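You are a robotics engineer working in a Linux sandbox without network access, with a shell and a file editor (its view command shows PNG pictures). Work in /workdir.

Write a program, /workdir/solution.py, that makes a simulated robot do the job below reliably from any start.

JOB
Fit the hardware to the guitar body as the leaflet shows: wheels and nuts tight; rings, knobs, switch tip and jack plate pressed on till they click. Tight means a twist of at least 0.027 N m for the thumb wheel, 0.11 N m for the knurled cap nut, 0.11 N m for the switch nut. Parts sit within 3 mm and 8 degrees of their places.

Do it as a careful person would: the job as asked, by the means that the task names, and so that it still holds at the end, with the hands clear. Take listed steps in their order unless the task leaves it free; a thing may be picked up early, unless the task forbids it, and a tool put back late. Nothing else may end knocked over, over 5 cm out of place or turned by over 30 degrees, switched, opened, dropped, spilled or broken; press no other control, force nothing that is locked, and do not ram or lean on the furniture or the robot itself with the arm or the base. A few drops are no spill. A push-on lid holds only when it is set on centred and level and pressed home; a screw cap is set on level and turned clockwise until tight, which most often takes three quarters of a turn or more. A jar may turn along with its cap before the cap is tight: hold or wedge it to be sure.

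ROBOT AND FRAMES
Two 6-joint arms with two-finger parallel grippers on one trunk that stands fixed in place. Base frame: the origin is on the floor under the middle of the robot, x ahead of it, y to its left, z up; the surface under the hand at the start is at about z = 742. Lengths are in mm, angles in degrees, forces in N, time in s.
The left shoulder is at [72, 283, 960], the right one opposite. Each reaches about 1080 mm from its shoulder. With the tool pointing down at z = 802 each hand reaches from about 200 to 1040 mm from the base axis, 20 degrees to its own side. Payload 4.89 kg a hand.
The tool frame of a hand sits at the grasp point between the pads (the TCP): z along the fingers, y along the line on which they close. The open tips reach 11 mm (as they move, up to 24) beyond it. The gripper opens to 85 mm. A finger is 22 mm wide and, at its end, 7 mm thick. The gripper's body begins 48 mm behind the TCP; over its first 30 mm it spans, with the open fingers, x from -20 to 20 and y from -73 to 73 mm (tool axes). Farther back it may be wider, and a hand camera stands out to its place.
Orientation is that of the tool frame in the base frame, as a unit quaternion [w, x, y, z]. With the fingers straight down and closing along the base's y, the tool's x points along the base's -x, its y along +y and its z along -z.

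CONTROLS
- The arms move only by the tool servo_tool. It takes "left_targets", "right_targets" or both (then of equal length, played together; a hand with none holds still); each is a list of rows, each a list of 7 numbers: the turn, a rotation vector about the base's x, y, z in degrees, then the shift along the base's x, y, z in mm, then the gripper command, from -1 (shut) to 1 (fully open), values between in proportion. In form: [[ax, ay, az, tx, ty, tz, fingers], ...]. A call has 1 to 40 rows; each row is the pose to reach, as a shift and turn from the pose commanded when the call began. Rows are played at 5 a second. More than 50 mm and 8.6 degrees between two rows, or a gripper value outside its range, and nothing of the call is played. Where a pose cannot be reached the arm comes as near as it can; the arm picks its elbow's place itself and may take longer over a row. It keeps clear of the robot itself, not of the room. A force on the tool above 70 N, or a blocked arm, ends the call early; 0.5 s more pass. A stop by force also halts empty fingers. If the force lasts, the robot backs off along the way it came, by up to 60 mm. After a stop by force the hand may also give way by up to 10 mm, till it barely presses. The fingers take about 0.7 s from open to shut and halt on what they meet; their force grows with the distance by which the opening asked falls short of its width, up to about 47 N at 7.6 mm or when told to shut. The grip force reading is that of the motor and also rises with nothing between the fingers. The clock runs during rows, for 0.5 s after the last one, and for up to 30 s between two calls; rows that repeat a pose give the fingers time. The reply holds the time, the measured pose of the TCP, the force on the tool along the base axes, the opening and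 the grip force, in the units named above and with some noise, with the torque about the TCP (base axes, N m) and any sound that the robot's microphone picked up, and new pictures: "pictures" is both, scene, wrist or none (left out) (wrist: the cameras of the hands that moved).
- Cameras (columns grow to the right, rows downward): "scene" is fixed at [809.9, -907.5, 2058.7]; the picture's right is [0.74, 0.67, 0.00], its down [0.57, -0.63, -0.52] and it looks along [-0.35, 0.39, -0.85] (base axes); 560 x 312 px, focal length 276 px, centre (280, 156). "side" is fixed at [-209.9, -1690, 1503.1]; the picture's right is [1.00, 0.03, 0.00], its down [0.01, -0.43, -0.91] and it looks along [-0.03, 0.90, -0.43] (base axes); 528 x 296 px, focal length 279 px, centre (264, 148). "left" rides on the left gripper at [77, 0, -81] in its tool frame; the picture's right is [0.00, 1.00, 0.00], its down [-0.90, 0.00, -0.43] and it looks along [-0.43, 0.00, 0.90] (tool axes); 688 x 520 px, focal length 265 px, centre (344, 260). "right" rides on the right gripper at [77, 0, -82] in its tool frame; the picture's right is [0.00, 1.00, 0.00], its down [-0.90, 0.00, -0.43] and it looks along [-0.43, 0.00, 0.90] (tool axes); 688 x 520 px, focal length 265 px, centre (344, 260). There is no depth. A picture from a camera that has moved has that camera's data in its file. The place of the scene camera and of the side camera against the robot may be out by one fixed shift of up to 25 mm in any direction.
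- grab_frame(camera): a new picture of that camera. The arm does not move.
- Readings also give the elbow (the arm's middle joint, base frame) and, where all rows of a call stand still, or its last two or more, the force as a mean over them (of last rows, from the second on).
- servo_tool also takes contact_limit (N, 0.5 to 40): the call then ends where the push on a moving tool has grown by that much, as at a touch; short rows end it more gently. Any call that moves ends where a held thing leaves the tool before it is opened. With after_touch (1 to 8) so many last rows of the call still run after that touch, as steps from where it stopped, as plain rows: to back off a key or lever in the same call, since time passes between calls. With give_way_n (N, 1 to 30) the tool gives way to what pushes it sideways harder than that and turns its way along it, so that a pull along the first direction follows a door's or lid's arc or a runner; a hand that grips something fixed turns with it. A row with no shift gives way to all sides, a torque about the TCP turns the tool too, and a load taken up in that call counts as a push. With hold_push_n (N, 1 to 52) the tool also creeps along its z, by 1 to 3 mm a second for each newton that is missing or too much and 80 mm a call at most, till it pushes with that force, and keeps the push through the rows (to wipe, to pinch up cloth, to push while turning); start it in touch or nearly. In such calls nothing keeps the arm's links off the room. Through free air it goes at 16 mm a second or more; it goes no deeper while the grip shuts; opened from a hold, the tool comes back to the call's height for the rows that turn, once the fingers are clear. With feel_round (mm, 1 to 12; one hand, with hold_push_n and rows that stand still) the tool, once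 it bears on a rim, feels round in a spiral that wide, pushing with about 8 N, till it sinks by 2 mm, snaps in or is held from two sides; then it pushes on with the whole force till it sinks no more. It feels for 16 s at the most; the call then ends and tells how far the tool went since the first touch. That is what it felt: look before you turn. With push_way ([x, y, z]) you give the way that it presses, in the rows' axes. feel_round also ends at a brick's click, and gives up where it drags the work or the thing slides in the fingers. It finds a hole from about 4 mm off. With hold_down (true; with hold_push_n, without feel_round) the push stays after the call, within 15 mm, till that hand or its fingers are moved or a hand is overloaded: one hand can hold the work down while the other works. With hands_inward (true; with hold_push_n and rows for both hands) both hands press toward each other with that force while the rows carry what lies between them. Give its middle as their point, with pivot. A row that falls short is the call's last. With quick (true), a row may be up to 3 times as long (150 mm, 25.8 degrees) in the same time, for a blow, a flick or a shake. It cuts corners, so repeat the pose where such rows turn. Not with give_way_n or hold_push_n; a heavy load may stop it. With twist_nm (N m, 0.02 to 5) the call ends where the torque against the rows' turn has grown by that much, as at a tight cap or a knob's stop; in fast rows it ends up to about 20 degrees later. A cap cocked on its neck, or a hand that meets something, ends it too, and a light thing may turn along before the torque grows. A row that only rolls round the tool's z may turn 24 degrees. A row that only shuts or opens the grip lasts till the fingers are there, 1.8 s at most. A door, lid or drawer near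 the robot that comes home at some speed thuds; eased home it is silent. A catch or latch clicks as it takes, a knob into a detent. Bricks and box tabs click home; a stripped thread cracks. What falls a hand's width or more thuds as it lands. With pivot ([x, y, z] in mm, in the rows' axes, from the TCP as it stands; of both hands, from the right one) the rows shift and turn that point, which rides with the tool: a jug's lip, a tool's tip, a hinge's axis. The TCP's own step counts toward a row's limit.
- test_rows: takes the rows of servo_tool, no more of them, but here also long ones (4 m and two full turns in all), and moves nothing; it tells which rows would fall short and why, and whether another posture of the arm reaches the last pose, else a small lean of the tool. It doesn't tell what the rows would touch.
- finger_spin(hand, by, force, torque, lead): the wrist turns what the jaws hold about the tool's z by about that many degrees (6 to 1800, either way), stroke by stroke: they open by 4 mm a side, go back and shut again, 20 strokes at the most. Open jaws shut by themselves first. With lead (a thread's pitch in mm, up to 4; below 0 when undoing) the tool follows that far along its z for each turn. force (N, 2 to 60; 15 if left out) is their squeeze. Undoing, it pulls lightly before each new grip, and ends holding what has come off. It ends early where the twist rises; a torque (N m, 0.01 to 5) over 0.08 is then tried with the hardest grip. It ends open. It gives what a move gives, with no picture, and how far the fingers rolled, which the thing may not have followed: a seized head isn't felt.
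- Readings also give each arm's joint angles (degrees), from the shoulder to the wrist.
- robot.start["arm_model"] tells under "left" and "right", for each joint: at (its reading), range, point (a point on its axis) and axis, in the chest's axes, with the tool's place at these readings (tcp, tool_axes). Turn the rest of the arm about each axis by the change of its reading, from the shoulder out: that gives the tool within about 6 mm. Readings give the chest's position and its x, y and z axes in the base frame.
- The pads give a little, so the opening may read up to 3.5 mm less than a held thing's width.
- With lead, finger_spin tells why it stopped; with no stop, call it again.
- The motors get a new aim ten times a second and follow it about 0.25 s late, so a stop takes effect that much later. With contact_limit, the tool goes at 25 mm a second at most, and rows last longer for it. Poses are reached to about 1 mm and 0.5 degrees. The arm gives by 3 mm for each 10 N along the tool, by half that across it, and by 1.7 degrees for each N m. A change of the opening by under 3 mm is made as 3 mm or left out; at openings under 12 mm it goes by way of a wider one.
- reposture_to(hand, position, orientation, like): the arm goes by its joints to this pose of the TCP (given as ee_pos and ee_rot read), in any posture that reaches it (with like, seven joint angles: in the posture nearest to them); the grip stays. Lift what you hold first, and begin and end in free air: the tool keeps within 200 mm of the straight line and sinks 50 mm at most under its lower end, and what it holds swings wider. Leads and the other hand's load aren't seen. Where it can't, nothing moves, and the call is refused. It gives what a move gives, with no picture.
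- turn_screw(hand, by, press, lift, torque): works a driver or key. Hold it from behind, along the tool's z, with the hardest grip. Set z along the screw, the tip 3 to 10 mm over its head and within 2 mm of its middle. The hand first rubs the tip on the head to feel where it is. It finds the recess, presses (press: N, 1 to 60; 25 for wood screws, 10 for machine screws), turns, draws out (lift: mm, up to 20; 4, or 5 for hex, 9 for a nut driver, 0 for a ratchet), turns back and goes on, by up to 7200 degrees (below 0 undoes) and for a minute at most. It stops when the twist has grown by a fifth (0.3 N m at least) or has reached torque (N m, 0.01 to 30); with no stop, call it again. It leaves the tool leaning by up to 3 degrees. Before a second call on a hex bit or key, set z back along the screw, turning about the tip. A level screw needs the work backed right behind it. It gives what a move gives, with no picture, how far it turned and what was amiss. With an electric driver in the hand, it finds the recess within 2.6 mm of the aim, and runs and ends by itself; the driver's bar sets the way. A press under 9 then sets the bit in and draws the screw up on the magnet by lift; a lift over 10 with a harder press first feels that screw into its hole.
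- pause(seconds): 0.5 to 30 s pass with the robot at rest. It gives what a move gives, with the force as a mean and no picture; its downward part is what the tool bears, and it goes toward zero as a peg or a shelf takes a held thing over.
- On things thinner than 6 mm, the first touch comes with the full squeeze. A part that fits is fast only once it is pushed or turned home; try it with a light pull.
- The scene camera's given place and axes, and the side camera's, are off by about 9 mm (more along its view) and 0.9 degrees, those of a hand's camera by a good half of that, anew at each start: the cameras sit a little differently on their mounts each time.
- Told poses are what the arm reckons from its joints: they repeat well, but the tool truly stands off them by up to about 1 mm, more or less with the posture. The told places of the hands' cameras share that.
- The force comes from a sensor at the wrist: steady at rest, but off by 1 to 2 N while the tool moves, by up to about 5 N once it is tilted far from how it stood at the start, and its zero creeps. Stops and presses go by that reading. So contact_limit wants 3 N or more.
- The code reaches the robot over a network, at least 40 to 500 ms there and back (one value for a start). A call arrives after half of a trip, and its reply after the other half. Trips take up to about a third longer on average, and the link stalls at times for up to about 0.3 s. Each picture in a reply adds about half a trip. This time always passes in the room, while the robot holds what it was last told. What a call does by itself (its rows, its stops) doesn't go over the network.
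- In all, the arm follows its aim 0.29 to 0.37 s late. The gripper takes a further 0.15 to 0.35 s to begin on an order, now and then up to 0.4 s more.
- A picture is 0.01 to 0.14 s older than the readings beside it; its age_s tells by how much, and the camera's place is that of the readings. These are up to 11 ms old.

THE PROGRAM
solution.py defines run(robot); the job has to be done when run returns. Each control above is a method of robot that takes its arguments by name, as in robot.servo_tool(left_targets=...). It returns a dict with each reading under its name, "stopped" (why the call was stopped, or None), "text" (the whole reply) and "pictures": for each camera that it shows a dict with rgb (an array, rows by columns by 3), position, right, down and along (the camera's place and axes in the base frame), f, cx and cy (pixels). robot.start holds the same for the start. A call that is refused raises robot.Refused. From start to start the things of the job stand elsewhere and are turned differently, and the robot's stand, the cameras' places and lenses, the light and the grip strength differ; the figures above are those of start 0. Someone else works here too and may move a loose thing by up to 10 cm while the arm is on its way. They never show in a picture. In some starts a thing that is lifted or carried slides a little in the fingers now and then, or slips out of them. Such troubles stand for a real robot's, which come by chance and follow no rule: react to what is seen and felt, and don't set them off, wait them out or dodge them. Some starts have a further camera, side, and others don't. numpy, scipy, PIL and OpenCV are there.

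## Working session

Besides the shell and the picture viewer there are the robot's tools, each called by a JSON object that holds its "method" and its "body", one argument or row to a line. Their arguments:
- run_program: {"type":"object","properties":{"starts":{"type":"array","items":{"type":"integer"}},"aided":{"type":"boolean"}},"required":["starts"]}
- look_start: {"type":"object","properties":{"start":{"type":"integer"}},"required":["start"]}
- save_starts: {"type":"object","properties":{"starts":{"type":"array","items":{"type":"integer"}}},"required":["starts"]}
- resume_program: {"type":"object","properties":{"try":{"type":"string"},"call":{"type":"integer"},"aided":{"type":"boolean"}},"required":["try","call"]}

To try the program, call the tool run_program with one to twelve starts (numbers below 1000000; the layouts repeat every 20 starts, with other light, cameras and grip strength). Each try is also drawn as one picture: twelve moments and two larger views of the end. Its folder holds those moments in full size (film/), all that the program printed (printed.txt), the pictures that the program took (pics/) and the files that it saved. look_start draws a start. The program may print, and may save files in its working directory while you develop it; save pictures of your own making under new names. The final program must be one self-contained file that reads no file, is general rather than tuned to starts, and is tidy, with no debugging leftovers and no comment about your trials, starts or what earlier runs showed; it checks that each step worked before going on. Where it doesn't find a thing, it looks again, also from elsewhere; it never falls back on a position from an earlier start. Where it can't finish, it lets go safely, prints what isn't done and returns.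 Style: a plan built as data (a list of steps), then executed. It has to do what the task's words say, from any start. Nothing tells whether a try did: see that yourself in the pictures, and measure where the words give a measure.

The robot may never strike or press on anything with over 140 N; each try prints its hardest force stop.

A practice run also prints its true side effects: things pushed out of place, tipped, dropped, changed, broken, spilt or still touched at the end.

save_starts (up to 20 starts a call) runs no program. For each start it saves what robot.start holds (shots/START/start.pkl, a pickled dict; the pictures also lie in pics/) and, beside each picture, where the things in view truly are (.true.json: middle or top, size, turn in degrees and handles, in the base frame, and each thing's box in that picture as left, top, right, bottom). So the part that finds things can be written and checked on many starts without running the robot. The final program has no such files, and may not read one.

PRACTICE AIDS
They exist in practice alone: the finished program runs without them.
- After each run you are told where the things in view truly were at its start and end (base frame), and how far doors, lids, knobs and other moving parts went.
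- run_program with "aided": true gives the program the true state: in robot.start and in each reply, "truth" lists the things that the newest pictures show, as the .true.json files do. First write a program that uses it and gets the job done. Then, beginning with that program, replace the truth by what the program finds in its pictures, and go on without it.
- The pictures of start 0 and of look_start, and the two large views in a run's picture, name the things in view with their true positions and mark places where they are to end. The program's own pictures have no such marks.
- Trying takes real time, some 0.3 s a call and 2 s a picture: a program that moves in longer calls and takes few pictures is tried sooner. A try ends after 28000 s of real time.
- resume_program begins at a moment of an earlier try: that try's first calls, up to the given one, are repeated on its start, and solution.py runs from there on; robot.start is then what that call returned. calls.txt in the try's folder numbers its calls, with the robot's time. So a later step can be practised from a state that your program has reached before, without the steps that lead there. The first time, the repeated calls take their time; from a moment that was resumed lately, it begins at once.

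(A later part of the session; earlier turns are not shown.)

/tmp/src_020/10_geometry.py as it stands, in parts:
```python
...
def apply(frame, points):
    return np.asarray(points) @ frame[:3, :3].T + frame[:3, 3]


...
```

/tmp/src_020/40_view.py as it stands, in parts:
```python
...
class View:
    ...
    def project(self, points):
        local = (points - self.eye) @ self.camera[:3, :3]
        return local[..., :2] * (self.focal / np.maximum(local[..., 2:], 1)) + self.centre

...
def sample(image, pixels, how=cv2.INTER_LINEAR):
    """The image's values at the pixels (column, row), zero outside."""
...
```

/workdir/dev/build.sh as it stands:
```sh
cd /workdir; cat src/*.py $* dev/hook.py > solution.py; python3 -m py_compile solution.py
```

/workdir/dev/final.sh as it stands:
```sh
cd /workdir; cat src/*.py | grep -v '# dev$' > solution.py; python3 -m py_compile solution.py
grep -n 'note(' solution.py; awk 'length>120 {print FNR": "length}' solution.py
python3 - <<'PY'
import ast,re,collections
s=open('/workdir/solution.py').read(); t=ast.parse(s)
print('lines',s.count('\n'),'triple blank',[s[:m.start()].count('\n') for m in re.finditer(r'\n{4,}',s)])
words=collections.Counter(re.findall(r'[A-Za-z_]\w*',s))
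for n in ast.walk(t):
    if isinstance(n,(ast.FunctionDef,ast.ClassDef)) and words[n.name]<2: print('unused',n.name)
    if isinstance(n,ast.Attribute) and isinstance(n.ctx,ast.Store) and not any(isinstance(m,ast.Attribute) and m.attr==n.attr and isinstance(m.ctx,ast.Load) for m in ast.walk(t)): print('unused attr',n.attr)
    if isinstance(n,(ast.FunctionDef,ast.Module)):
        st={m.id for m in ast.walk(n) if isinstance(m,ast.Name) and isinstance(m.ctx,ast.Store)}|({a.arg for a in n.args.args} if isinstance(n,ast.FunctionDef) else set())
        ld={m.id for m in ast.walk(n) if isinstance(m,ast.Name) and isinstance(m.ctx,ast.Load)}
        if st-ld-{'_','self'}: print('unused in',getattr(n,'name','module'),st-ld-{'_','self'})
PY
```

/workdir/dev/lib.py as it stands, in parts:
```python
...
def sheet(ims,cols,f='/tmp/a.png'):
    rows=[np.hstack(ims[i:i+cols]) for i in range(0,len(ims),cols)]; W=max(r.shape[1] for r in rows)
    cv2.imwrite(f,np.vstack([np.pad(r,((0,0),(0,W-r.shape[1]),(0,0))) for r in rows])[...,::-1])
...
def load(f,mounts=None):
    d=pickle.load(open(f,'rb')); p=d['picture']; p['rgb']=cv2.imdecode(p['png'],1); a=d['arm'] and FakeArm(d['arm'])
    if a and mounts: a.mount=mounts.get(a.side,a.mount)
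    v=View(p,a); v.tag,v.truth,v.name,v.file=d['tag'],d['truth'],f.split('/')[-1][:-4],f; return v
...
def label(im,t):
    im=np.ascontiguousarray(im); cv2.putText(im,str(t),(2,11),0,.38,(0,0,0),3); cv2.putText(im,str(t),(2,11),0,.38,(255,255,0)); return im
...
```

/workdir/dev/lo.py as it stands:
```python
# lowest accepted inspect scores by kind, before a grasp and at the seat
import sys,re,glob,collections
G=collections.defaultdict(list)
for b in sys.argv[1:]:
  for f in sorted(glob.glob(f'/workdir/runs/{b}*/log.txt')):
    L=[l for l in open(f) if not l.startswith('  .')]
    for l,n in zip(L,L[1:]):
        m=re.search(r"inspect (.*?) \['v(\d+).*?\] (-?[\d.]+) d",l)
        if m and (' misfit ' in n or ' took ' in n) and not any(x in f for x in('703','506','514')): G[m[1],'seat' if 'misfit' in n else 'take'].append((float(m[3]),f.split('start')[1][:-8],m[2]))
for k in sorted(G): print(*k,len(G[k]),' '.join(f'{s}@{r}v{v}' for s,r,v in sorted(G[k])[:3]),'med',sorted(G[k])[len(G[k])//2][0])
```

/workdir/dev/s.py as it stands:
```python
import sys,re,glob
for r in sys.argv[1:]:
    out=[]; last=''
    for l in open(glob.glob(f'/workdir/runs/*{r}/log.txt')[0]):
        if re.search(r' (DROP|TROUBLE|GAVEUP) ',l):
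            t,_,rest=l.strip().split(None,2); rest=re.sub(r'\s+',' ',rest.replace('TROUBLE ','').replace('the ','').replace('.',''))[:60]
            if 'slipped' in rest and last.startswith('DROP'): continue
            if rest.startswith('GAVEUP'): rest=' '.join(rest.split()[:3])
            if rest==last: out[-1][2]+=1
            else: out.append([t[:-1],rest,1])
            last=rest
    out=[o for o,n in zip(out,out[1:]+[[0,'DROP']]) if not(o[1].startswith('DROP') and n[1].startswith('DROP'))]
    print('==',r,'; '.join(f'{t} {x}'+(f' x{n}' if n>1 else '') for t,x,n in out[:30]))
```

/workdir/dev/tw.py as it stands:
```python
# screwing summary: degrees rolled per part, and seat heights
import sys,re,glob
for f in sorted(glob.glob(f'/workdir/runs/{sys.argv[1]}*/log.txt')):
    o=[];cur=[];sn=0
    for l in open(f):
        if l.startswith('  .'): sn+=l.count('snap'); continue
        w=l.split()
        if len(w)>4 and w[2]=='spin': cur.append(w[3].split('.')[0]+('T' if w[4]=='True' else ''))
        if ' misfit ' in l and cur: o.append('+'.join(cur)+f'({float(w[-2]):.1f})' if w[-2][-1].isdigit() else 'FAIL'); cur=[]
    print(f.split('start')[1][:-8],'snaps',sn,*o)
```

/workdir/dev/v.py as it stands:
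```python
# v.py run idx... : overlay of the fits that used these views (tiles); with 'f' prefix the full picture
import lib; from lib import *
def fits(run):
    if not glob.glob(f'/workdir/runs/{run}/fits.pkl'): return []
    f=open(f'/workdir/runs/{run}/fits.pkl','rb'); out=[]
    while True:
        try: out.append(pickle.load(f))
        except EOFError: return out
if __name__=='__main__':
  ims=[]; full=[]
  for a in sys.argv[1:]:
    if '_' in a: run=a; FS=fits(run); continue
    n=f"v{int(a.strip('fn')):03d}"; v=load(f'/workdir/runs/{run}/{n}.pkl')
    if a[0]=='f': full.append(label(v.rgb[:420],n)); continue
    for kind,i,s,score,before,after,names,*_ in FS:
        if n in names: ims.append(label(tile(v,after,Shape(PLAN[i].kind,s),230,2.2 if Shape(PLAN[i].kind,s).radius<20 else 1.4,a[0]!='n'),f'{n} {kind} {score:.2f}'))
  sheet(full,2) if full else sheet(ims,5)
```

View /workdir/runs/020_start717/film.png

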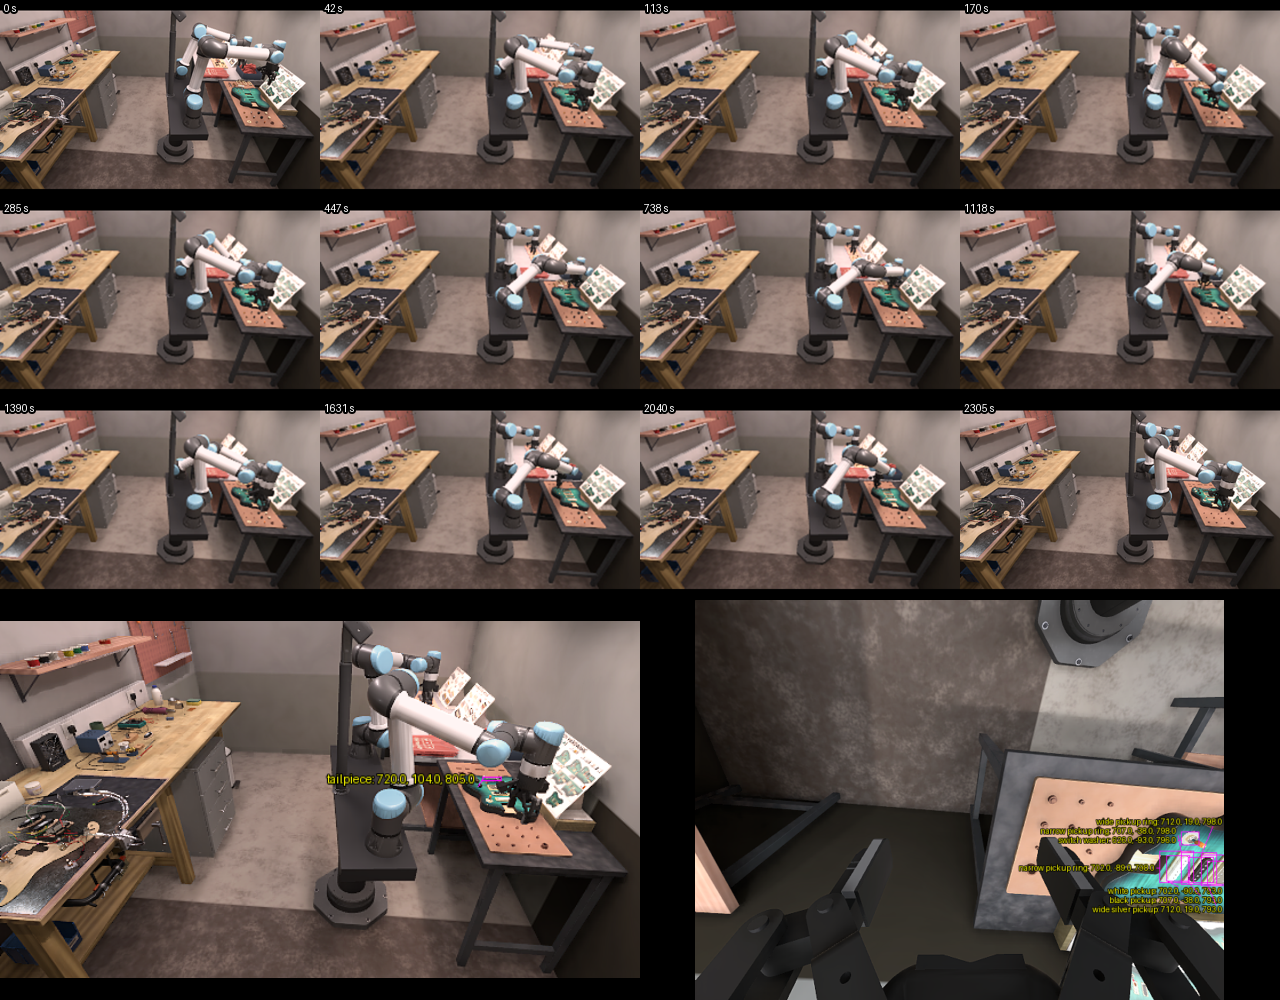

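```bash
cd /workdir/dev && cat > q.py <<'EOF'
from lib import *
ims=[]; done={}
for d in sorted(glob.glob('/workdir/runs/01[5-9]_*')+glob.glob('/workdir/runs/020*'))[::-1]:
    n=int(d.split('start')[1])%20
    if n in done: continue
    fs=sorted(glob.glob(d+'/v*.pkl')); st=pickle.load(open(fs[min(30,len(fs)-1)],'rb')).get('state')
    if not st or st[1] is None or not st[4]: continue
    B=st[1]; u,w=np.meshgrid(np.linspace(215,-215,330),np.linspace(1,0,220))
    P=apply(B,np.dstack([185+165*w,u,45+280*w])); best=None
    for f in fs[:19]:
        v=load(f,st[4])
        if not v.arm: continue
        px=v.project(P); c=sample(v.free,px).mean()**3*np.sqrt(abs(cv2.contourArea(np.float32([px[0,0],px[0,-1],px[-1,-1],px[-1,0]]).clip(0,700))))
        if best is None or c>best[0]: best=(c,sample(v.rgb,px))
    done[n]=label(best[1],n)
print(sorted(done)); sheet([done[k] for k in sorted(done)],5)
EOF
python3 q.py
```

```text
[0, 1, 2, 3, 4, 5, 6, 7, 8, 9, 10, 11, 12, 13, 14, 15, 16, 17, 18, 19]
```

View /tmp/a.png

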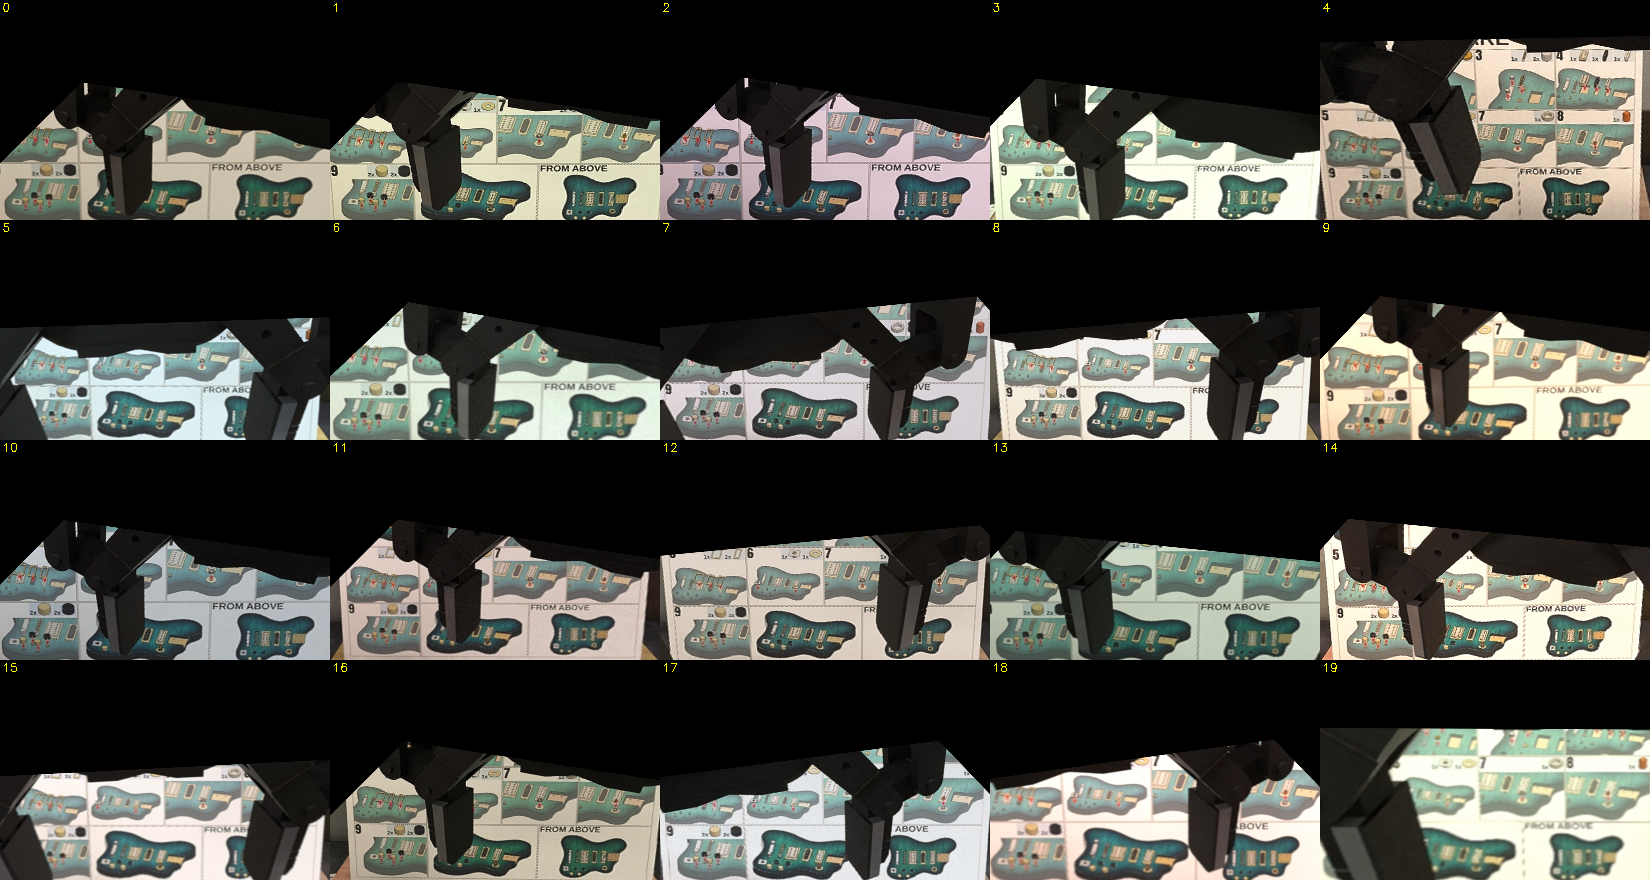

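```bash
cd /workdir
sh dev/build.sh; rm -rf runs/012_* runs/014_*
```

```text
(no output)
```

{"method": "run_program", "body": {
  "starts": [802,803,804,808,812,813,814,815,816,818,819,833],
  "aided": false
}}

```text
start 802: the program ran to its end; ended at 2121 s after 652 calls; force stops 0; side effects: none; picture: runs/022_start802/film.png
truly, at the start (base frame, mm): white pickup middle [586.0, 306.0, 761.0], turned -83.0 degrees; black pickup middle [474.0, 185.0, 748.0], turned 4.0 degrees; wide silver pickup middle [760.0, 182.0, 761.0], turned 66.0 degrees; guitar bridge middle [598.0, 202.0, 760.0], turned 1.0 degrees; tailpiece middle [550.0, 202.0, 761.0], turned 1.0 degrees; switch washer middle [553.0, -437.0, 756.0], turned -89.0 degrees; narrow pickup ring middle [783.0, 263.0, 757.0], turned 1.0 degrees; narrow pickup ring middle [728.0, 262.0, 757.0], turned 1.0 degrees; wide pickup ring middle [664.0, 261.0, 757.0], turned 1.0 degrees; thumb wheel middle [551.0, -316.0, 757.0], turned -89.0 degrees; knurled cap nut middle [611.0, -316.0, 762.0], turned -89.0 degrees; thumb wheel middle [552.0, -377.0, 757.0], turned -89.0 degrees; knurled cap nut middle [612.0, -376.0, 762.0], turned -89.0 degrees; black knob middle [671.0, -315.0, 763.0], turned -89.0 degrees; black knob middle [672.0, -375.0, 763.0], turned -89.0 degrees; cream knob middle [731.0, -314.0, 763.0], turned -89.0 degrees
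truly, at the end (base frame, mm): white pickup middle [665.0, -148.0, 785.0], turned -89.0 degrees; black pickup middle [664.0, -98.0, 785.0], turned 91.0 degrees; wide silver pickup middle [662.0, -43.0, 785.0], turned 91.0 degrees; guitar bridge middle [662.0, 2.0, 800.0], turned 91.0 degrees; tailpiece middle [661.0, 40.0, 797.0], turned 91.0 degrees; switch washer middle [592.0, -161.0, 788.0], turned -60.0 degrees; narrow pickup ring middle [665.0, -148.0, 790.0], turned 91.0 degrees; narrow pickup ring middle [664.0, -98.0, 790.0], turned 91.0 degrees; wide pickup ring middle [663.0, -42.0, 790.0], turned 91.0 degrees; thumb wheel middle [696.0, 2.0, 793.0], turned -73.0 degrees; knurled cap nut middle [699.0, 41.0, 805.0], turned 47.0 degrees; thumb wheel middle [628.0, 1.0, 793.0], turned -45.0 degrees; black knob middle [580.0, 2.0, 799.0], turned -59.0 degrees; black knob middle [581.0, -42.0, 799.0], turned -56.0 degrees; cream knob middle [549.0, 24.0, 799.0], turned -59.0 degrees; cream knob middle [547.0, -20.0, 799.0], turned -44.0 degrees
2 troubles; All parts are fitted.

start 803: the program ran to its end; ended at 2409 s after 772 calls; force stops 0; side effects: none; picture: runs/022_start803/film.png
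truly, at the start (base frame, mm): white pickup middle [992.0, 244.0, 748.0], turned -90.0 degrees; black pickup middle [583.0, 227.0, 744.0], turned -134.0 degrees; wide silver pickup middle [824.0, 217.0, 761.0], turned -151.0 degrees; guitar bridge middle [712.0, 266.0, 760.0], turned 4.0 degrees; tailpiece middle [664.0, 263.0, 761.0], turned 4.0 degrees; switch washer middle [700.0, -375.0, 756.0], turned -86.0 degrees; narrow pickup ring middle [894.0, 337.0, 757.0], turned 4.0 degrees; narrow pickup ring middle [838.0, 333.0, 757.0], turned 4.0 degrees; wide pickup ring middle [775.0, 329.0, 757.0], turned 4.0 degrees; thumb wheel middle [692.0, -255.0, 757.0], turned -86.0 degrees; knurled cap nut middle [752.0, -251.0, 762.0], turned -86.0 degrees; thumb wheel middle [696.0, -315.0, 757.0], turned -86.0 degrees; knurled cap nut middle [756.0, -311.0, 762.0], turned -86.0 degrees; black knob middle [812.0, -247.0, 762.0], turned -86.0 degrees; black knob middle [816.0, -307.0, 762.0], turned -86.0 degrees; cream knob middle [872.0, -243.0, 762.0], turned -86.0 degrees
truly, at the end (base frame, mm): white pickup middle [795.0, -80.0, 785.0], turned 94.0 degrees; black pickup middle [791.0, -31.0, 785.0], turned -86.0 degrees; wide silver pickup middle [787.0, 25.0, 785.0], turned -86.0 degrees; guitar bridge middle [784.0, 69.0, 800.0], turned 94.0 degrees; tailpiece middle [781.0, 108.0, 797.0], turned 94.0 degrees; switch washer middle [722.0, -96.0, 788.0], turned -99.0 degrees; narrow pickup ring middle [795.0, -80.0, 790.0], turned 94.0 degrees; narrow pickup ring middle [791.0, -30.0, 790.0], turned 94.0 degrees; wide pickup ring middle [787.0, 25.0, 790.0], turned 94.0 degrees; thumb wheel middle [819.0, 71.0, 792.0], turned 95.0 degrees; knurled cap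 nut middle [820.0, 110.0, 804.0], turned 159.0 degrees; thumb wheel middle [750.0, 66.0, 792.0], turned 126.0 degrees; black knob middle [703.0, 65.0, 798.0], turned -87.0 degrees; black knob middle [706.0, 21.0, 798.0], turned -86.0 degrees; cream knob middle [670.0, 85.0, 798.0], turned -56.0 degrees; cream knob middle [671.0, 41.0, 798.0], turned -56.0 degrees
2 troubles; All parts are fitted.

start 804: the program ran to its end; ended at 2396 s after 684 calls; force stops 1, the hardest at 70 N; side effects: none; picture: runs/022_start804/film.png
truly, at the start (base frame, mm): white pickup middle [850.0, 256.0, 747.0], turned 179.0 degrees; black pickup middle [714.0, 339.0, 742.0], turned 65.0 degrees; wide silver pickup middle [549.0, 288.0, 761.0], turned -41.0 degrees; guitar bridge middle [587.0, 198.0, 760.0], turned -3.0 degrees; tailpiece middle [536.0, 201.0, 761.0], turned -3.0 degrees; switch washer middle [491.0, -473.0, 755.0], turned -93.0 degrees; narrow pickup ring middle [787.0, 248.0, 757.0], turned -3.0 degrees; narrow pickup ring middle [728.0, 251.0, 757.0], turned -3.0 degrees; wide pickup ring middle [661.0, 255.0, 757.0], turned -3.0 degrees; thumb wheel middle [498.0, -346.0, 757.0], turned -93.0 degrees; knurled cap nut middle [561.0, -350.0, 761.0], turned -93.0 degrees; thumb wheel middle [494.0, -410.0, 757.0], turned -93.0 degrees; knurled cap nut middle [558.0, -413.0, 761.0], turned -93.0 degrees; black knob middle [625.0, -354.0, 762.0], turned -93.0 degrees; black knob middle [621.0, -417.0, 762.0], turned -93.0 degrees; cream knob middle [688.0, -357.0, 762.0], turned -93.0 degrees
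truly, at the end (base frame, mm): white pickup middle [629.0, -178.0, 786.0], turned -93.0 degrees; black pickup middle [631.0, -125.0, 786.0], turned 87.0 degrees; wide silver pickup middle [634.0, -66.0, 786.0], turned -93.0 degrees; guitar bridge middle [637.0, -20.0, 802.0], turned 87.0 degrees; tailpiece middle [639.0, 21.0, 799.0], turned 87.0 degrees; switch washer middle [551.0, -186.0, 789.0], turned -81.0 degrees; narrow pickup ring middle [629.0, -178.0, 791.0], turned -93.0 degrees; narrow pickup ring middle [631.0, -125.0, 791.0], turned -93.0 degrees; wide pickup ring middle [634.0, -66.0, 791.0], turned -93.0 degrees; thumb wheel middle [673.0, -22.0, 794.0], turned -135.0 degrees; knurled cap nut middle [679.0, 18.0, 806.0], turned 174.0 degrees; thumb wheel middle [601.0, -19.0, 794.0], turned -133.0 degrees; black knob middle [551.0, -13.0, 800.0], turned -93.0 degrees; black knob middle [549.0, -60.0, 800.0], turned -60.0 degrees; cream knob middle [519.0, 12.0, 800.0], turned -62.0 degrees; cream knob middle [515.0, -35.0, 800.0], turned -63.0 degrees
2 troubles; All parts are fitted.

start 808: the program ran to its end; ended at 2088 s after 613 calls; force stops 0; side effects: none; picture: runs/022_start808/film.png
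truly, at the start (base frame, mm): white pickup middle [821.0, 235.0, 758.0], turned 105.0 degrees; black pickup middle [890.0, 326.0, 745.0], turned 107.0 degrees; wide silver pickup middle [709.0, 209.0, 758.0], turned 3.0 degrees; guitar bridge middle [639.0, 250.0, 757.0], turned 3.0 degrees; tailpiece middle [590.0, 247.0, 758.0], turned 3.0 degrees; switch washer middle [619.0, -398.0, 752.0], turned -87.0 degrees; narrow pickup ring middle [824.0, 319.0, 754.0], turned 3.0 degrees; narrow pickup ring middle [768.0, 316.0, 754.0], turned 3.0 degrees; wide pickup ring middle [703.0, 313.0, 754.0], turned 3.0 degrees; thumb wheel middle [612.0, -277.0, 754.0], turned -87.0 degrees; knurled cap nut middle [673.0, -273.0, 759.0], turned -87.0 degrees; thumb wheel middle [616.0, -337.0, 754.0], turned -87.0 degrees; knurled cap nut middle [676.0, -334.0, 759.0], turned -87.0 degrees; black knob middle [734.0, -270.0, 759.0], turned -87.0 degrees; black knob middle [737.0, -331.0, 759.0], turned -87.0 degrees; cream knob middle [795.0, -267.0, 759.0], turned -87.0 degrees
truly, at the end (base frame, mm): white pickup middle [720.0, -101.0, 782.0], turned 93.0 degrees; black pickup middle [717.0, -51.0, 782.0], turned 93.0 degrees; wide silver pickup middle [714.0, 5.0, 782.0], turned 93.0 degrees; guitar bridge middle [712.0, 50.0, 797.0], turned 93.0 degrees; tailpiece middle [709.0, 89.0, 794.0], turned 93.0 degrees; switch washer middle [646.0, -115.0, 785.0], turned -58.0 degrees; narrow pickup ring middle [719.0, -101.0, 787.0], turned 93.0 degrees; narrow pickup ring middle [717.0, -50.0, 787.0], turned 93.0 degrees; wide pickup ring middle [714.0, 6.0, 787.0], turned 93.0 degrees; thumb wheel middle [746.0, 52.0, 790.0], turned 125.0 degrees; knurled cap nut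 middle [748.0, 91.0, 802.0], turned 22.0 degrees; thumb wheel middle [677.0, 48.0, 790.0], turned -175.0 degrees; black knob middle [629.0, 48.0, 796.0], turned -88.0 degrees; black knob middle [631.0, 3.0, 796.0], turned -56.0 degrees; cream knob middle [596.0, 69.0, 796.0], turned -87.0 degrees; cream knob middle [597.0, 24.0, 796.0], turned -55.0 degrees
0 troubles; All parts are fitted.

start 812: the program ran to its end; ended at 2378 s after 707 calls; force stops 1, the hardest at 70 N; side effects: none; picture: runs/022_start812/film.png
truly, at the start (base frame, mm): white pickup middle [860.0, 318.0, 745.0], turned 113.0 degrees; black pickup middle [874.0, 221.0, 745.0], turned 92.0 degrees; wide silver pickup middle [801.0, 397.0, 745.0], turned 101.0 degrees; guitar bridge middle [599.0, 249.0, 757.0], turned 2.0 degrees; tailpiece middle [548.0, 248.0, 758.0], turned 2.0 degrees; switch washer middle [565.0, -425.0, 752.0], turned -88.0 degrees; narrow pickup ring middle [793.0, 318.0, 754.0], turned 2.0 degrees; narrow pickup ring middle [734.0, 316.0, 754.0], turned 2.0 degrees; wide pickup ring middle [667.0, 313.0, 754.0], turned 2.0 degrees; thumb wheel middle [561.0, -298.0, 754.0], turned -88.0 degrees; knurled cap nut middle [624.0, -296.0, 759.0], turned -88.0 degrees; thumb wheel middle [563.0, -362.0, 754.0], turned -88.0 degrees; knurled cap nut middle [626.0, -359.0, 759.0], turned -88.0 degrees; black knob middle [687.0, -294.0, 759.0], turned -88.0 degrees; black knob middle [690.0, -357.0, 759.0], turned -88.0 degrees; cream knob middle [751.0, -292.0, 759.0], turned -88.0 degrees
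truly, at the end (base frame, mm): white pickup middle [675.0, -119.0, 784.0], turned 92.0 degrees; black pickup middle [672.0, -66.0, 784.0], turned 92.0 degrees; wide silver pickup middle [671.0, -8.0, 784.0], turned -88.0 degrees; guitar bridge middle [669.0, 39.0, 799.0], turned 92.0 degrees; tailpiece middle [667.0, 79.0, 796.0], turned 92.0 degrees; switch washer middle [598.0, -133.0, 787.0], turned -18.0 degrees; narrow pickup ring middle [674.0, -119.0, 788.0], turned -88.0 degrees; narrow pickup ring middle [673.0, -66.0, 788.0], turned -88.0 degrees; wide pickup ring middle [671.0, -8.0, 788.0], turned -88.0 degrees; thumb wheel middle [705.0, 39.0, 791.0], turned -158.0 degrees; knurled cap nut middle [708.0, 80.0, 804.0], turned 156.0 degrees; thumb wheel middle [633.0, 37.0, 791.0], turned -158.0 degrees; black knob middle [583.0, 38.0, 798.0], turned -88.0 degrees; black knob middle [585.0, -9.0, 798.0], turned -57.0 degrees; cream knob middle [549.0, 60.0, 798.0], turned -58.0 degrees; cream knob middle [549.0, 13.0, 798.0], turned -57.0 degrees
3 troubles; All parts are fitted.

start 813: the program ran to its end; ended at 2111 s after 650 calls; force stops 0; side effects: none; picture: runs/022_start813/film.png
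truly, at the start (base frame, mm): white pickup middle [877.0, 385.0, 752.0], turned -97.0 degrees; black pickup middle [908.0, 380.0, 756.0], turned -5.0 degrees; wide silver pickup middle [690.0, 363.0, 770.0], turned 2.0 degrees; guitar bridge middle [616.0, 408.0, 769.0], turned 2.0 degrees; tailpiece middle [564.0, 406.0, 770.0], turned 2.0 degrees; switch washer middle [582.0, -281.0, 765.0], turned -88.0 degrees; narrow pickup ring middle [814.0, 478.0, 766.0], turned 2.0 degrees; narrow pickup ring middle [754.0, 476.0, 766.0], turned 2.0 degrees; wide pickup ring middle [686.0, 473.0, 766.0], turned 2.0 degrees; thumb wheel middle [577.0, -151.0, 766.0], turned -88.0 degrees; knurled cap nut middle [642.0, -149.0, 771.0], turned -88.0 degrees; thumb wheel middle [579.0, -216.0, 766.0], turned -88.0 degrees; knurled cap nut middle [644.0, -214.0, 771.0], turned -88.0 degrees; black knob middle [707.0, -147.0, 772.0], turned -88.0 degrees; black knob middle [709.0, -211.0, 772.0], turned -88.0 degrees; cream knob middle [771.0, -145.0, 772.0], turned -88.0 degrees
truly, at the end (base frame, mm): white pickup middle [694.0, 32.0, 796.0], turned 92.0 degrees; black pickup middle [692.0, 86.0, 796.0], turned 92.0 degrees; wide silver pickup middle [690.0, 145.0, 796.0], turned -88.0 degrees; guitar bridge middle [689.0, 193.0, 812.0], turned -88.0 degrees; tailpiece middle [687.0, 234.0, 809.0], turned -88.0 degrees; narrow pickup ring middle [694.0, 32.0, 801.0], turned -88.0 degrees; narrow pickup ring middle [692.0, 86.0, 801.0], turned -88.0 degrees; wide pickup ring middle [690.0, 146.0, 801.0], turned -88.0 degrees; thumb wheel middle [725.0, 194.0, 804.0], turned 78.0 degrees; knurled cap nut middle [728.0, 236.0, 817.0], turned -156.0 degrees; thumb wheel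 middle [652.0, 191.0, 804.0], turned 93.0 degrees; black knob middle [601.0, 192.0, 811.0], turned -89.0 degrees; black knob middle [603.0, 145.0, 811.0], turned -89.0 degrees; cream knob middle [566.0, 215.0, 811.0], turned -60.0 degrees; cream knob middle [566.0, 167.0, 811.0], turned -58.0 degrees; jack plate middle [601.0, 251.0, 794.0], turned 92.0 degrees
0 troubles; All parts are fitted.

start 814: the program ran to its end; ended at 2170 s after 684 calls; force stops 0; side effects: none; picture: runs/022_start814/film.png
truly, at the start (base frame, mm): white pickup middle [603.0, 268.0, 767.0], turned 23.0 degrees; black pickup middle [970.0, 213.0, 749.0], turned -55.0 degrees; wide silver pickup middle [757.0, 198.0, 767.0], turned -87.0 degrees; guitar bridge middle [699.0, 279.0, 766.0], turned -4.0 degrees; tailpiece middle [647.0, 282.0, 767.0], turned -4.0 degrees; switch washer middle [590.0, -399.0, 761.0], turned -94.0 degrees; narrow pickup ring middle [902.0, 326.0, 763.0], turned -4.0 degrees; narrow pickup ring middle [843.0, 331.0, 763.0], turned -4.0 degrees; wide pickup ring middle [775.0, 336.0, 763.0], turned -4.0 degrees; thumb wheel middle [600.0, -271.0, 763.0], turned -94.0 degrees; knurled cap nut middle [664.0, -275.0, 768.0], turned -94.0 degrees; thumb wheel middle [595.0, -335.0, 763.0], turned -94.0 degrees; knurled cap nut middle [659.0, -340.0, 768.0], turned -94.0 degrees; black knob middle [728.0, -280.0, 768.0], turned -94.0 degrees; black knob middle [723.0, -344.0, 768.0], turned -94.0 degrees; cream knob middle [792.0, -285.0, 768.0], turned -94.0 degrees
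truly, at the end (base frame, mm): white pickup middle [736.0, -102.0, 793.0], turned 86.0 degrees; black pickup middle [740.0, -48.0, 793.0], turned 86.0 degrees; wide silver pickup middle [744.0, 11.0, 793.0], turned -94.0 degrees; guitar bridge middle [747.0, 58.0, 809.0], turned -94.0 degrees; tailpiece middle [751.0, 99.0, 805.0], turned -94.0 degrees; switch washer middle [657.0, -107.0, 796.0], turned -82.0 degrees; narrow pickup ring middle [736.0, -102.0, 798.0], turned -94.0 degrees; narrow pickup ring middle [740.0, -48.0, 798.0], turned -94.0 degrees; wide pickup ring middle [744.0, 11.0, 798.0], turned -95.0 degrees; thumb wheel middle [784.0, 55.0, 801.0], turned 95.0 degrees; knurled cap nut middle [791.0, 96.0, 813.0], turned -142.0 degrees; thumb wheel middle [711.0, 60.0, 801.0], turned 93.0 degrees; black knob middle [661.0, 67.0, 807.0], turned -94.0 degrees; black knob middle [657.0, 19.0, 807.0], turned -94.0 degrees; cream knob middle [629.0, 93.0, 807.0], turned -64.0 degrees; cream knob middle [623.0, 46.0, 807.0], turned -63.0 degrees
0 troubles; All parts are fitted.

start 815: the program ran to its end; ended at 1909 s after 616 calls; force stops 0; side effects: none; picture: runs/022_start815/film.png
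truly, at the start (base frame, mm): white pickup middle [734.0, 328.0, 756.0], turned -107.0 degrees; black pickup middle [555.0, 196.0, 770.0], turned -163.0 degrees; wide silver pickup middle [892.0, 157.0, 765.0], turned -47.0 degrees; guitar bridge middle [640.0, 182.0, 769.0], turned 5.0 degrees; tailpiece middle [589.0, 177.0, 770.0], turned 5.0 degrees; switch washer middle [644.0, -493.0, 764.0], turned -85.0 degrees; narrow pickup ring middle [829.0, 261.0, 766.0], turned 5.0 degrees; narrow pickup ring middle [771.0, 256.0, 766.0], turned 5.0 degrees; wide pickup ring middle [704.0, 250.0, 766.0], turned 5.0 degrees; thumb wheel middle [632.0, -367.0, 766.0], turned -85.0 degrees; knurled cap nut middle [695.0, -361.0, 771.0], turned -85.0 degrees; thumb wheel middle [638.0, -430.0, 766.0], turned -85.0 degrees; knurled cap nut middle [701.0, -424.0, 771.0], turned -85.0 degrees; black knob middle [758.0, -355.0, 771.0], turned -85.0 degrees; black knob middle [764.0, -418.0, 771.0], turned -85.0 degrees; cream knob middle [821.0, -350.0, 771.0], turned -85.0 degrees
truly, at the end (base frame, mm): white pickup middle [738.0, -181.0, 795.0], turned -85.0 degrees; black pickup middle [732.0, -129.0, 795.0], turned -84.0 degrees; wide silver pickup middle [727.0, -71.0, 795.0], turned 95.0 degrees; guitar bridge middle [722.0, -25.0, 811.0], turned 95.0 degrees; tailpiece middle [719.0, 16.0, 808.0], turned 96.0 degrees; switch washer middle [661.0, -201.0, 798.0], turned -62.0 degrees; narrow pickup ring middle [737.0, -182.0, 800.0], turned 95.0 degrees; narrow pickup ring middle [732.0, -129.0, 800.0], turned 96.0 degrees; wide pickup ring middle [727.0, -71.0, 800.0], turned 96.0 degrees; thumb wheel middle [758.0, -22.0, 803.0], turned 103.0 degrees; knurled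 cap nut middle [758.0, 19.0, 816.0], turned -11.0 degrees; thumb wheel middle [687.0, -29.0, 803.0], turned 74.0 degrees; knurled cap nut middle [679.0, 11.0, 815.0], turned -13.0 degrees; black knob middle [637.0, -31.0, 809.0], turned -84.0 degrees; black knob middle [641.0, -77.0, 809.0], turned -52.0 degrees; cream knob middle [602.0, -11.0, 809.0], turned -53.0 degrees
0 troubles; All parts are fitted.

start 816: the program ran to its end; ended at 3438 s after 1227 calls; force stops 0; side effects: none; picture: runs/022_start816/film.png
truly, at the start (base frame, mm): white pickup middle [926.0, 251.0, 754.0], turned -165.0 degrees; black pickup middle [822.0, 250.0, 768.0], turned -89.0 degrees; wide silver pickup middle [720.0, 229.0, 768.0], turned 6.0 degrees; guitar bridge middle [645.0, 268.0, 767.0], turned 6.0 degrees; tailpiece middle [595.0, 262.0, 768.0], turned 6.0 degrees; switch washer middle [660.0, -405.0, 762.0], turned -84.0 degrees; narrow pickup ring middle [833.0, 349.0, 764.0], turned 6.0 degrees; narrow pickup ring middle [775.0, 343.0, 764.0], turned 6.0 degrees; wide pickup ring middle [708.0, 336.0, 764.0], turned 6.0 degrees; thumb wheel middle [646.0, -279.0, 764.0], turned -84.0 degrees; knurled cap nut middle [709.0, -272.0, 769.0], turned -84.0 degrees; thumb wheel middle [653.0, -342.0, 764.0], turned -84.0 degrees; knurled cap nut middle [716.0, -335.0, 769.0], turned -84.0 degrees; black knob middle [772.0, -266.0, 769.0], turned -84.0 degrees; black knob middle [779.0, -328.0, 769.0], turned -84.0 degrees; cream knob middle [835.0, -259.0, 769.0], turned -84.0 degrees
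truly, at the end (base frame, mm): white pickup middle [747.0, -92.0, 793.0], turned -84.0 degrees; black pickup middle [741.0, -41.0, 793.0], turned -84.0 degrees; wide silver pickup middle [735.0, 17.0, 793.0], turned 97.0 degrees; guitar bridge middle [730.0, 63.0, 809.0], turned 96.0 degrees; tailpiece middle [725.0, 104.0, 806.0], turned 96.0 degrees; switch washer middle [672.0, -113.0, 796.0], turned -63.0 degrees; narrow pickup ring middle [747.0, -92.0, 798.0], turned 96.0 degrees; narrow pickup ring middle [741.0, -40.0, 798.0], turned 96.0 degrees; wide pickup ring middle [735.0, 18.0, 798.0], turned 97.0 degrees; thumb wheel middle [765.0, 67.0, 801.0], turned -128.0 degrees; knurled cap nut middle [765.0, 108.0, 813.0], turned -111.0 degrees; thumb wheel middle [694.0, 59.0, 801.0], turned -158.0 degrees; black knob middle [644.0, 56.0, 807.0], turned -83.0 degrees; black knob middle [650.0, 10.0, 807.0], turned -53.0 degrees; cream knob middle [609.0, 76.0, 807.0], turned -54.0 degrees; cream knob middle [612.0, 29.0, 807.0], turned -53.0 degrees
5 troubles; All parts are fitted.

start 818: the program ran to its end; ended at 1997 s after 613 calls; force stops 0; side effects: none; picture: runs/022_start818/film.png
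truly, at the start (base frame, mm): white pickup middle [764.0, 268.0, 760.0], turned 0.0 degrees; black pickup middle [708.0, 268.0, 760.0], turned 0.0 degrees; wide silver pickup middle [838.0, 323.0, 747.0], turned -90.0 degrees; guitar bridge middle [577.0, 314.0, 759.0], turned 0.0 degrees; tailpiece middle [528.0, 314.0, 759.0], turned 0.0 degrees; switch washer middle [519.0, -329.0, 754.0], turned -90.0 degrees; narrow pickup ring middle [764.0, 372.0, 756.0], turned 0.0 degrees; narrow pickup ring middle [708.0, 372.0, 756.0], turned 0.0 degrees; wide pickup ring middle [644.0, 372.0, 756.0], turned 0.0 degrees; thumb wheel middle [519.0, -208.0, 756.0], turned -90.0 degrees; knurled cap nut middle [580.0, -208.0, 760.0], turned -90.0 degrees; thumb wheel middle [519.0, -269.0, 756.0], turned -90.0 degrees; knurled cap nut middle [580.0, -269.0, 760.0], turned -90.0 degrees; black knob middle [641.0, -209.0, 761.0], turned -90.0 degrees; black knob middle [640.0, -269.0, 761.0], turned -90.0 degrees; cream knob middle [701.0, -209.0, 761.0], turned -90.0 degrees
truly, at the end (base frame, mm): white pickup middle [635.0, -41.0, 784.0], turned 89.0 degrees; black pickup middle [636.0, 10.0, 784.0], turned 90.0 degrees; wide silver pickup middle [636.0, 65.0, 784.0], turned -91.0 degrees; guitar bridge middle [637.0, 110.0, 799.0], turned -91.0 degrees; tailpiece middle [637.0, 149.0, 796.0], turned -91.0 degrees; switch washer middle [562.0, -51.0, 787.0], turned -62.0 degrees; narrow pickup ring middle [635.0, -40.0, 788.0], turned -90.0 degrees; narrow pickup ring middle [635.0, 10.0, 788.0], turned -91.0 degrees; wide pickup ring middle [636.0, 66.0, 788.0], turned -91.0 degrees; thumb wheel middle [671.0, 109.0, 791.0], turned 21.0 degrees; knurled cap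 nut middle [675.0, 148.0, 803.0], turned -96.0 degrees; thumb wheel middle [602.0, 110.0, 791.0], turned 53.0 degrees; knurled cap nut middle [599.0, 149.0, 803.0], turned -75.0 degrees; black knob middle [555.0, 113.0, 797.0], turned -94.0 degrees; black knob middle [554.0, 69.0, 797.0], turned -91.0 degrees; cream knob middle [523.0, 136.0, 797.0], turned -63.0 degrees
0 troubles; All parts are fitted.

start 819: the program ran to its end; ended at 2192 s after 634 calls; force stops 0; side effects: none; picture: runs/022_start819/film.png
truly, at the start (base frame, mm): white pickup middle [749.0, 272.0, 758.0], turned -135.0 degrees; black pickup middle [869.0, 347.0, 744.0], turned 156.0 degrees; wide silver pickup middle [486.0, 81.0, 744.0], turned -176.0 degrees; guitar bridge middle [611.0, 333.0, 757.0], turned 0.0 degrees; tailpiece middle [560.0, 333.0, 758.0], turned 0.0 degrees; switch washer middle [554.0, -342.0, 752.0], turned -90.0 degrees; narrow pickup ring middle [807.0, 395.0, 754.0], turned 0.0 degrees; narrow pickup ring middle [749.0, 395.0, 754.0], turned 0.0 degrees; wide pickup ring middle [681.0, 395.0, 754.0], turned 0.0 degrees; thumb wheel middle [554.0, -215.0, 754.0], turned -90.0 degrees; knurled cap nut middle [617.0, -215.0, 759.0], turned -90.0 degrees; thumb wheel middle [554.0, -279.0, 754.0], turned -90.0 degrees; knurled cap nut middle [617.0, -279.0, 759.0], turned -90.0 degrees; black knob middle [681.0, -215.0, 759.0], turned -90.0 degrees; black knob middle [681.0, -279.0, 759.0], turned -90.0 degrees; cream knob middle [745.0, -215.0, 759.0], turned -90.0 degrees
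truly, at the end (base frame, mm): white pickup middle [676.0, -39.0, 783.0], turned -90.0 degrees; black pickup middle [676.0, 14.0, 783.0], turned -89.0 degrees; wide silver pickup middle [676.0, 73.0, 783.0], turned -90.0 degrees; guitar bridge middle [675.0, 119.0, 799.0], turned -90.0 degrees; tailpiece middle [675.0, 160.0, 796.0], turned -90.0 degrees; switch washer middle [599.0, -51.0, 786.0], turned -82.0 degrees; narrow pickup ring middle [676.0, -39.0, 788.0], turned -89.0 degrees; narrow pickup ring middle [676.0, 14.0, 788.0], turned -89.0 degrees; wide pickup ring middle [675.0, 73.0, 788.0], turned -90.0 degrees; thumb wheel middle [712.0, 119.0, 791.0], turned 0.0 degrees; knurled cap nut middle [715.0, 160.0, 804.0], turned 152.0 degrees; thumb wheel middle [639.0, 118.0, 791.0], turned 30.0 degrees; black knob middle [589.0, 121.0, 797.0], turned -90.0 degrees; black knob middle [589.0, 74.0, 797.0], turned -60.0 degrees; cream knob middle [556.0, 145.0, 797.0], turned -60.0 degrees; cream knob middle [554.0, 98.0, 797.0], turned -60.0 degrees
0 troubles; All parts are fitted.

start 833: the program ran to its end; ended at 2132 s after 684 calls; force stops 0; side effects: none; picture: runs/022_start833/film.png
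truly, at the start (base frame, mm): white pickup middle [878.0, 385.0, 752.0], turned -97.0 degrees; black pickup middle [909.0, 380.0, 756.0], turned -5.0 degrees; wide silver pickup middle [690.0, 362.0, 770.0], turned 2.0 degrees; guitar bridge middle [616.0, 408.0, 769.0], turned 2.0 degrees; tailpiece middle [565.0, 406.0, 770.0], turned 2.0 degrees; switch washer middle [582.0, -281.0, 765.0], turned -88.0 degrees; narrow pickup ring middle [814.0, 477.0, 766.0], turned 2.0 degrees; narrow pickup ring middle [754.0, 475.0, 766.0], turned 2.0 degrees; wide pickup ring middle [686.0, 473.0, 766.0], turned 2.0 degrees; thumb wheel middle [577.0, -152.0, 766.0], turned -88.0 degrees; knurled cap nut middle [642.0, -149.0, 771.0], turned -88.0 degrees; thumb wheel middle [579.0, -216.0, 766.0], turned -88.0 degrees; knurled cap nut middle [644.0, -214.0, 771.0], turned -88.0 degrees; black knob middle [706.0, -147.0, 772.0], turned -88.0 degrees; black knob middle [709.0, -212.0, 772.0], turned -88.0 degrees; cream knob middle [771.0, -145.0, 772.0], turned -88.0 degrees
truly, at the end (base frame, mm): white pickup middle [695.0, 33.0, 796.0], turned -88.0 degrees; black pickup middle [693.0, 86.0, 796.0], turned 92.0 degrees; wide silver pickup middle [691.0, 146.0, 796.0], turned -88.0 degrees; guitar bridge middle [689.0, 193.0, 812.0], turned -88.0 degrees; tailpiece middle [688.0, 234.0, 809.0], turned -88.0 degrees; narrow pickup ring middle [695.0, 33.0, 801.0], turned -88.0 degrees; narrow pickup ring middle [693.0, 86.0, 801.0], turned -88.0 degrees; wide pickup ring middle [691.0, 146.0, 801.0], turned -88.0 degrees; thumb wheel middle [726.0, 194.0, 804.0], turned 80.0 degrees; knurled cap nut middle [729.0, 236.0, 817.0], turned -159.0 degrees; thumb wheel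 middle [652.0, 191.0, 804.0], turned 108.0 degrees; black knob middle [602.0, 193.0, 811.0], turned -89.0 degrees; black knob middle [603.0, 145.0, 811.0], turned -88.0 degrees; cream knob middle [567.0, 215.0, 811.0], turned -89.0 degrees; cream knob middle [567.0, 168.0, 811.0], turned -58.0 degrees; jack plate middle [601.0, 252.0, 794.0], turned 92.0 degrees
2 troubles; All parts are fitted.
```

```bash
cd /workdir; ls runs | sed 's/_start.*//' | uniq -c | tail -4 | tr '\n' ' '; echo; python3 dev/s.py 022_start80{2,3,4} 022_start81{2,6} 022_start833 | cut -c1-400; python3 dev/tw.py 022; grep -n "passed its limit" runs/022_*/log.txt | cut -c1-200; grep -ohE "heard: [a-z]+" runs/022_*/log.txt | sort | uniq -c
```

```text
     12 018       8 019      12 020      12 022 
== 022_start802 1239 wide ring slipped out of hand; 1914 cream knob slipped out of hand
== 022_start803 1281 white pickup slipped out of hand x2
== 022_start804 818 cap nut did not come tight; 1746 jack plate slipped out of hand
== 022_start812 1291 black pickup slipped out of hand; 1384 white pickup slipped out of hand; 1536 narrow ring slipped out of hand
== 022_start816 1275 wide ring slipped out of hand; 1538 wide ring was not found x4
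== 022_start833 1158 white pickup slipped out of hand x2
802 snaps 9 600+526T+1T(1.2) 600+532T+1T(0.8) 600+600+600+243T+9T(1.1) 600+600+600+258T+14T(0.6) 600+600+600+39T+1T(0.1)
803 snaps 9 600+347T+9T(1.5) 600+346T+1T(1.9) 600+600+600+35T+16T(1.6) 600+600+600+124T+1T(1.6) 600+600+535+441T+0T(0.2)
804 snaps 9 600+600+34T+0T(1.3) 600+600+34T+1T(1.1) 504+600+80+580T+0T(1.2) 600+600+545T+8T(0.8) 600+600+515T+0T(0.3)
808 snaps 9 600+347T+1T(1.4) 600+347T+1T(1.1) 600+600+600+529T+1T(1.3) 600+600+600+600+1T+1T(0.8) 600+600+600+303T+0T(-0.1)
812 snaps 9 600+600+62T+1T(1.6) 600+600+61T+1T(1.4) 600+600+600+422T+0T(1.2) 600+600+600+345T+1T(1.3) 600+600+600+600+142T+0T(0.6)
813 snaps 9 600+364T+1T(1.0) 600+364T+1T(1.1) 600+600+600+90T+0T(1.0) 600+600+600+42T+0T(1.2) 600+600+536T+0T(0.8)
814 snaps 9 600+397T+0T(1.1) 600+364T+1T(1.1) 600+600+600+427T+16T(1.2) 600+600+600+338T+0T(1.0) 600+600+600+318T+0T(-0.1)
815 snaps 9 600+357T+1T(1.2) 600+412T+1T(1.3) 552+600+449T+1T(0.9) 600+600+600+1T+1T(0.3) 600+600+555T+1T(0.1)
816 snaps 9 600+298T+1T(0.8) 600+297T+1T(1.2) 600+600+600+39T+0T(1.2) 600+600+488T+0T(0.9) 600+600+538T+0T(0.3)
818 snaps 9 600+447T+1T(0.9) 600+364T+1T(1.2) 600+600+600+44T+0T(0.9) 600+600+600+81T+0T(0.8) 600+600+600+534T+0T(-0.0)
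819 snaps 9 600+469T+1T(1.4) 600+469T+1T(1.2) 591+600+600+22T+1T(1.2) 562T+150+380T+150+520T+1T(1.0) 600+600+600+126T+1T(0.2)
833 snaps 9 600+365T+1T(0.8) 600+365T+1T(1.1) 600+600+600+61T+1T(1.5) 600+600+600+135T+0T(1.1) 600+600+487T+26T(0.3)
runs/022_start804/log.txt:287:  . 816.6 r [679.   18.3 829.1] [-0.2  0.1 -6.8] F [-2.2  0.2  0.1] M [-0.19  0.13  0.05] w 14.3 46.8 stopped: the force on the tool passed its limit at 70 N (the reading
runs/022_start804/log.txt:288:817s cpu41 spin 80.0 False -0.594 [ 0.6   1.97 -0.35] the force on the tool passed its limit at 70 N (the readings are from after the stop); the commanded pose is now the
runs/022_start812/log.txt:1004:  . 2319.4 r [583.9  37.7 829.2] [-0.1 -0.3  2.1] F [-0.1  0.5  0.7] M [-0.07  0.02  0.01] w 12.8 1.8 heard: snap stopped in row 6 (right hand): the force on the tool pa
    108 heard: snap
```

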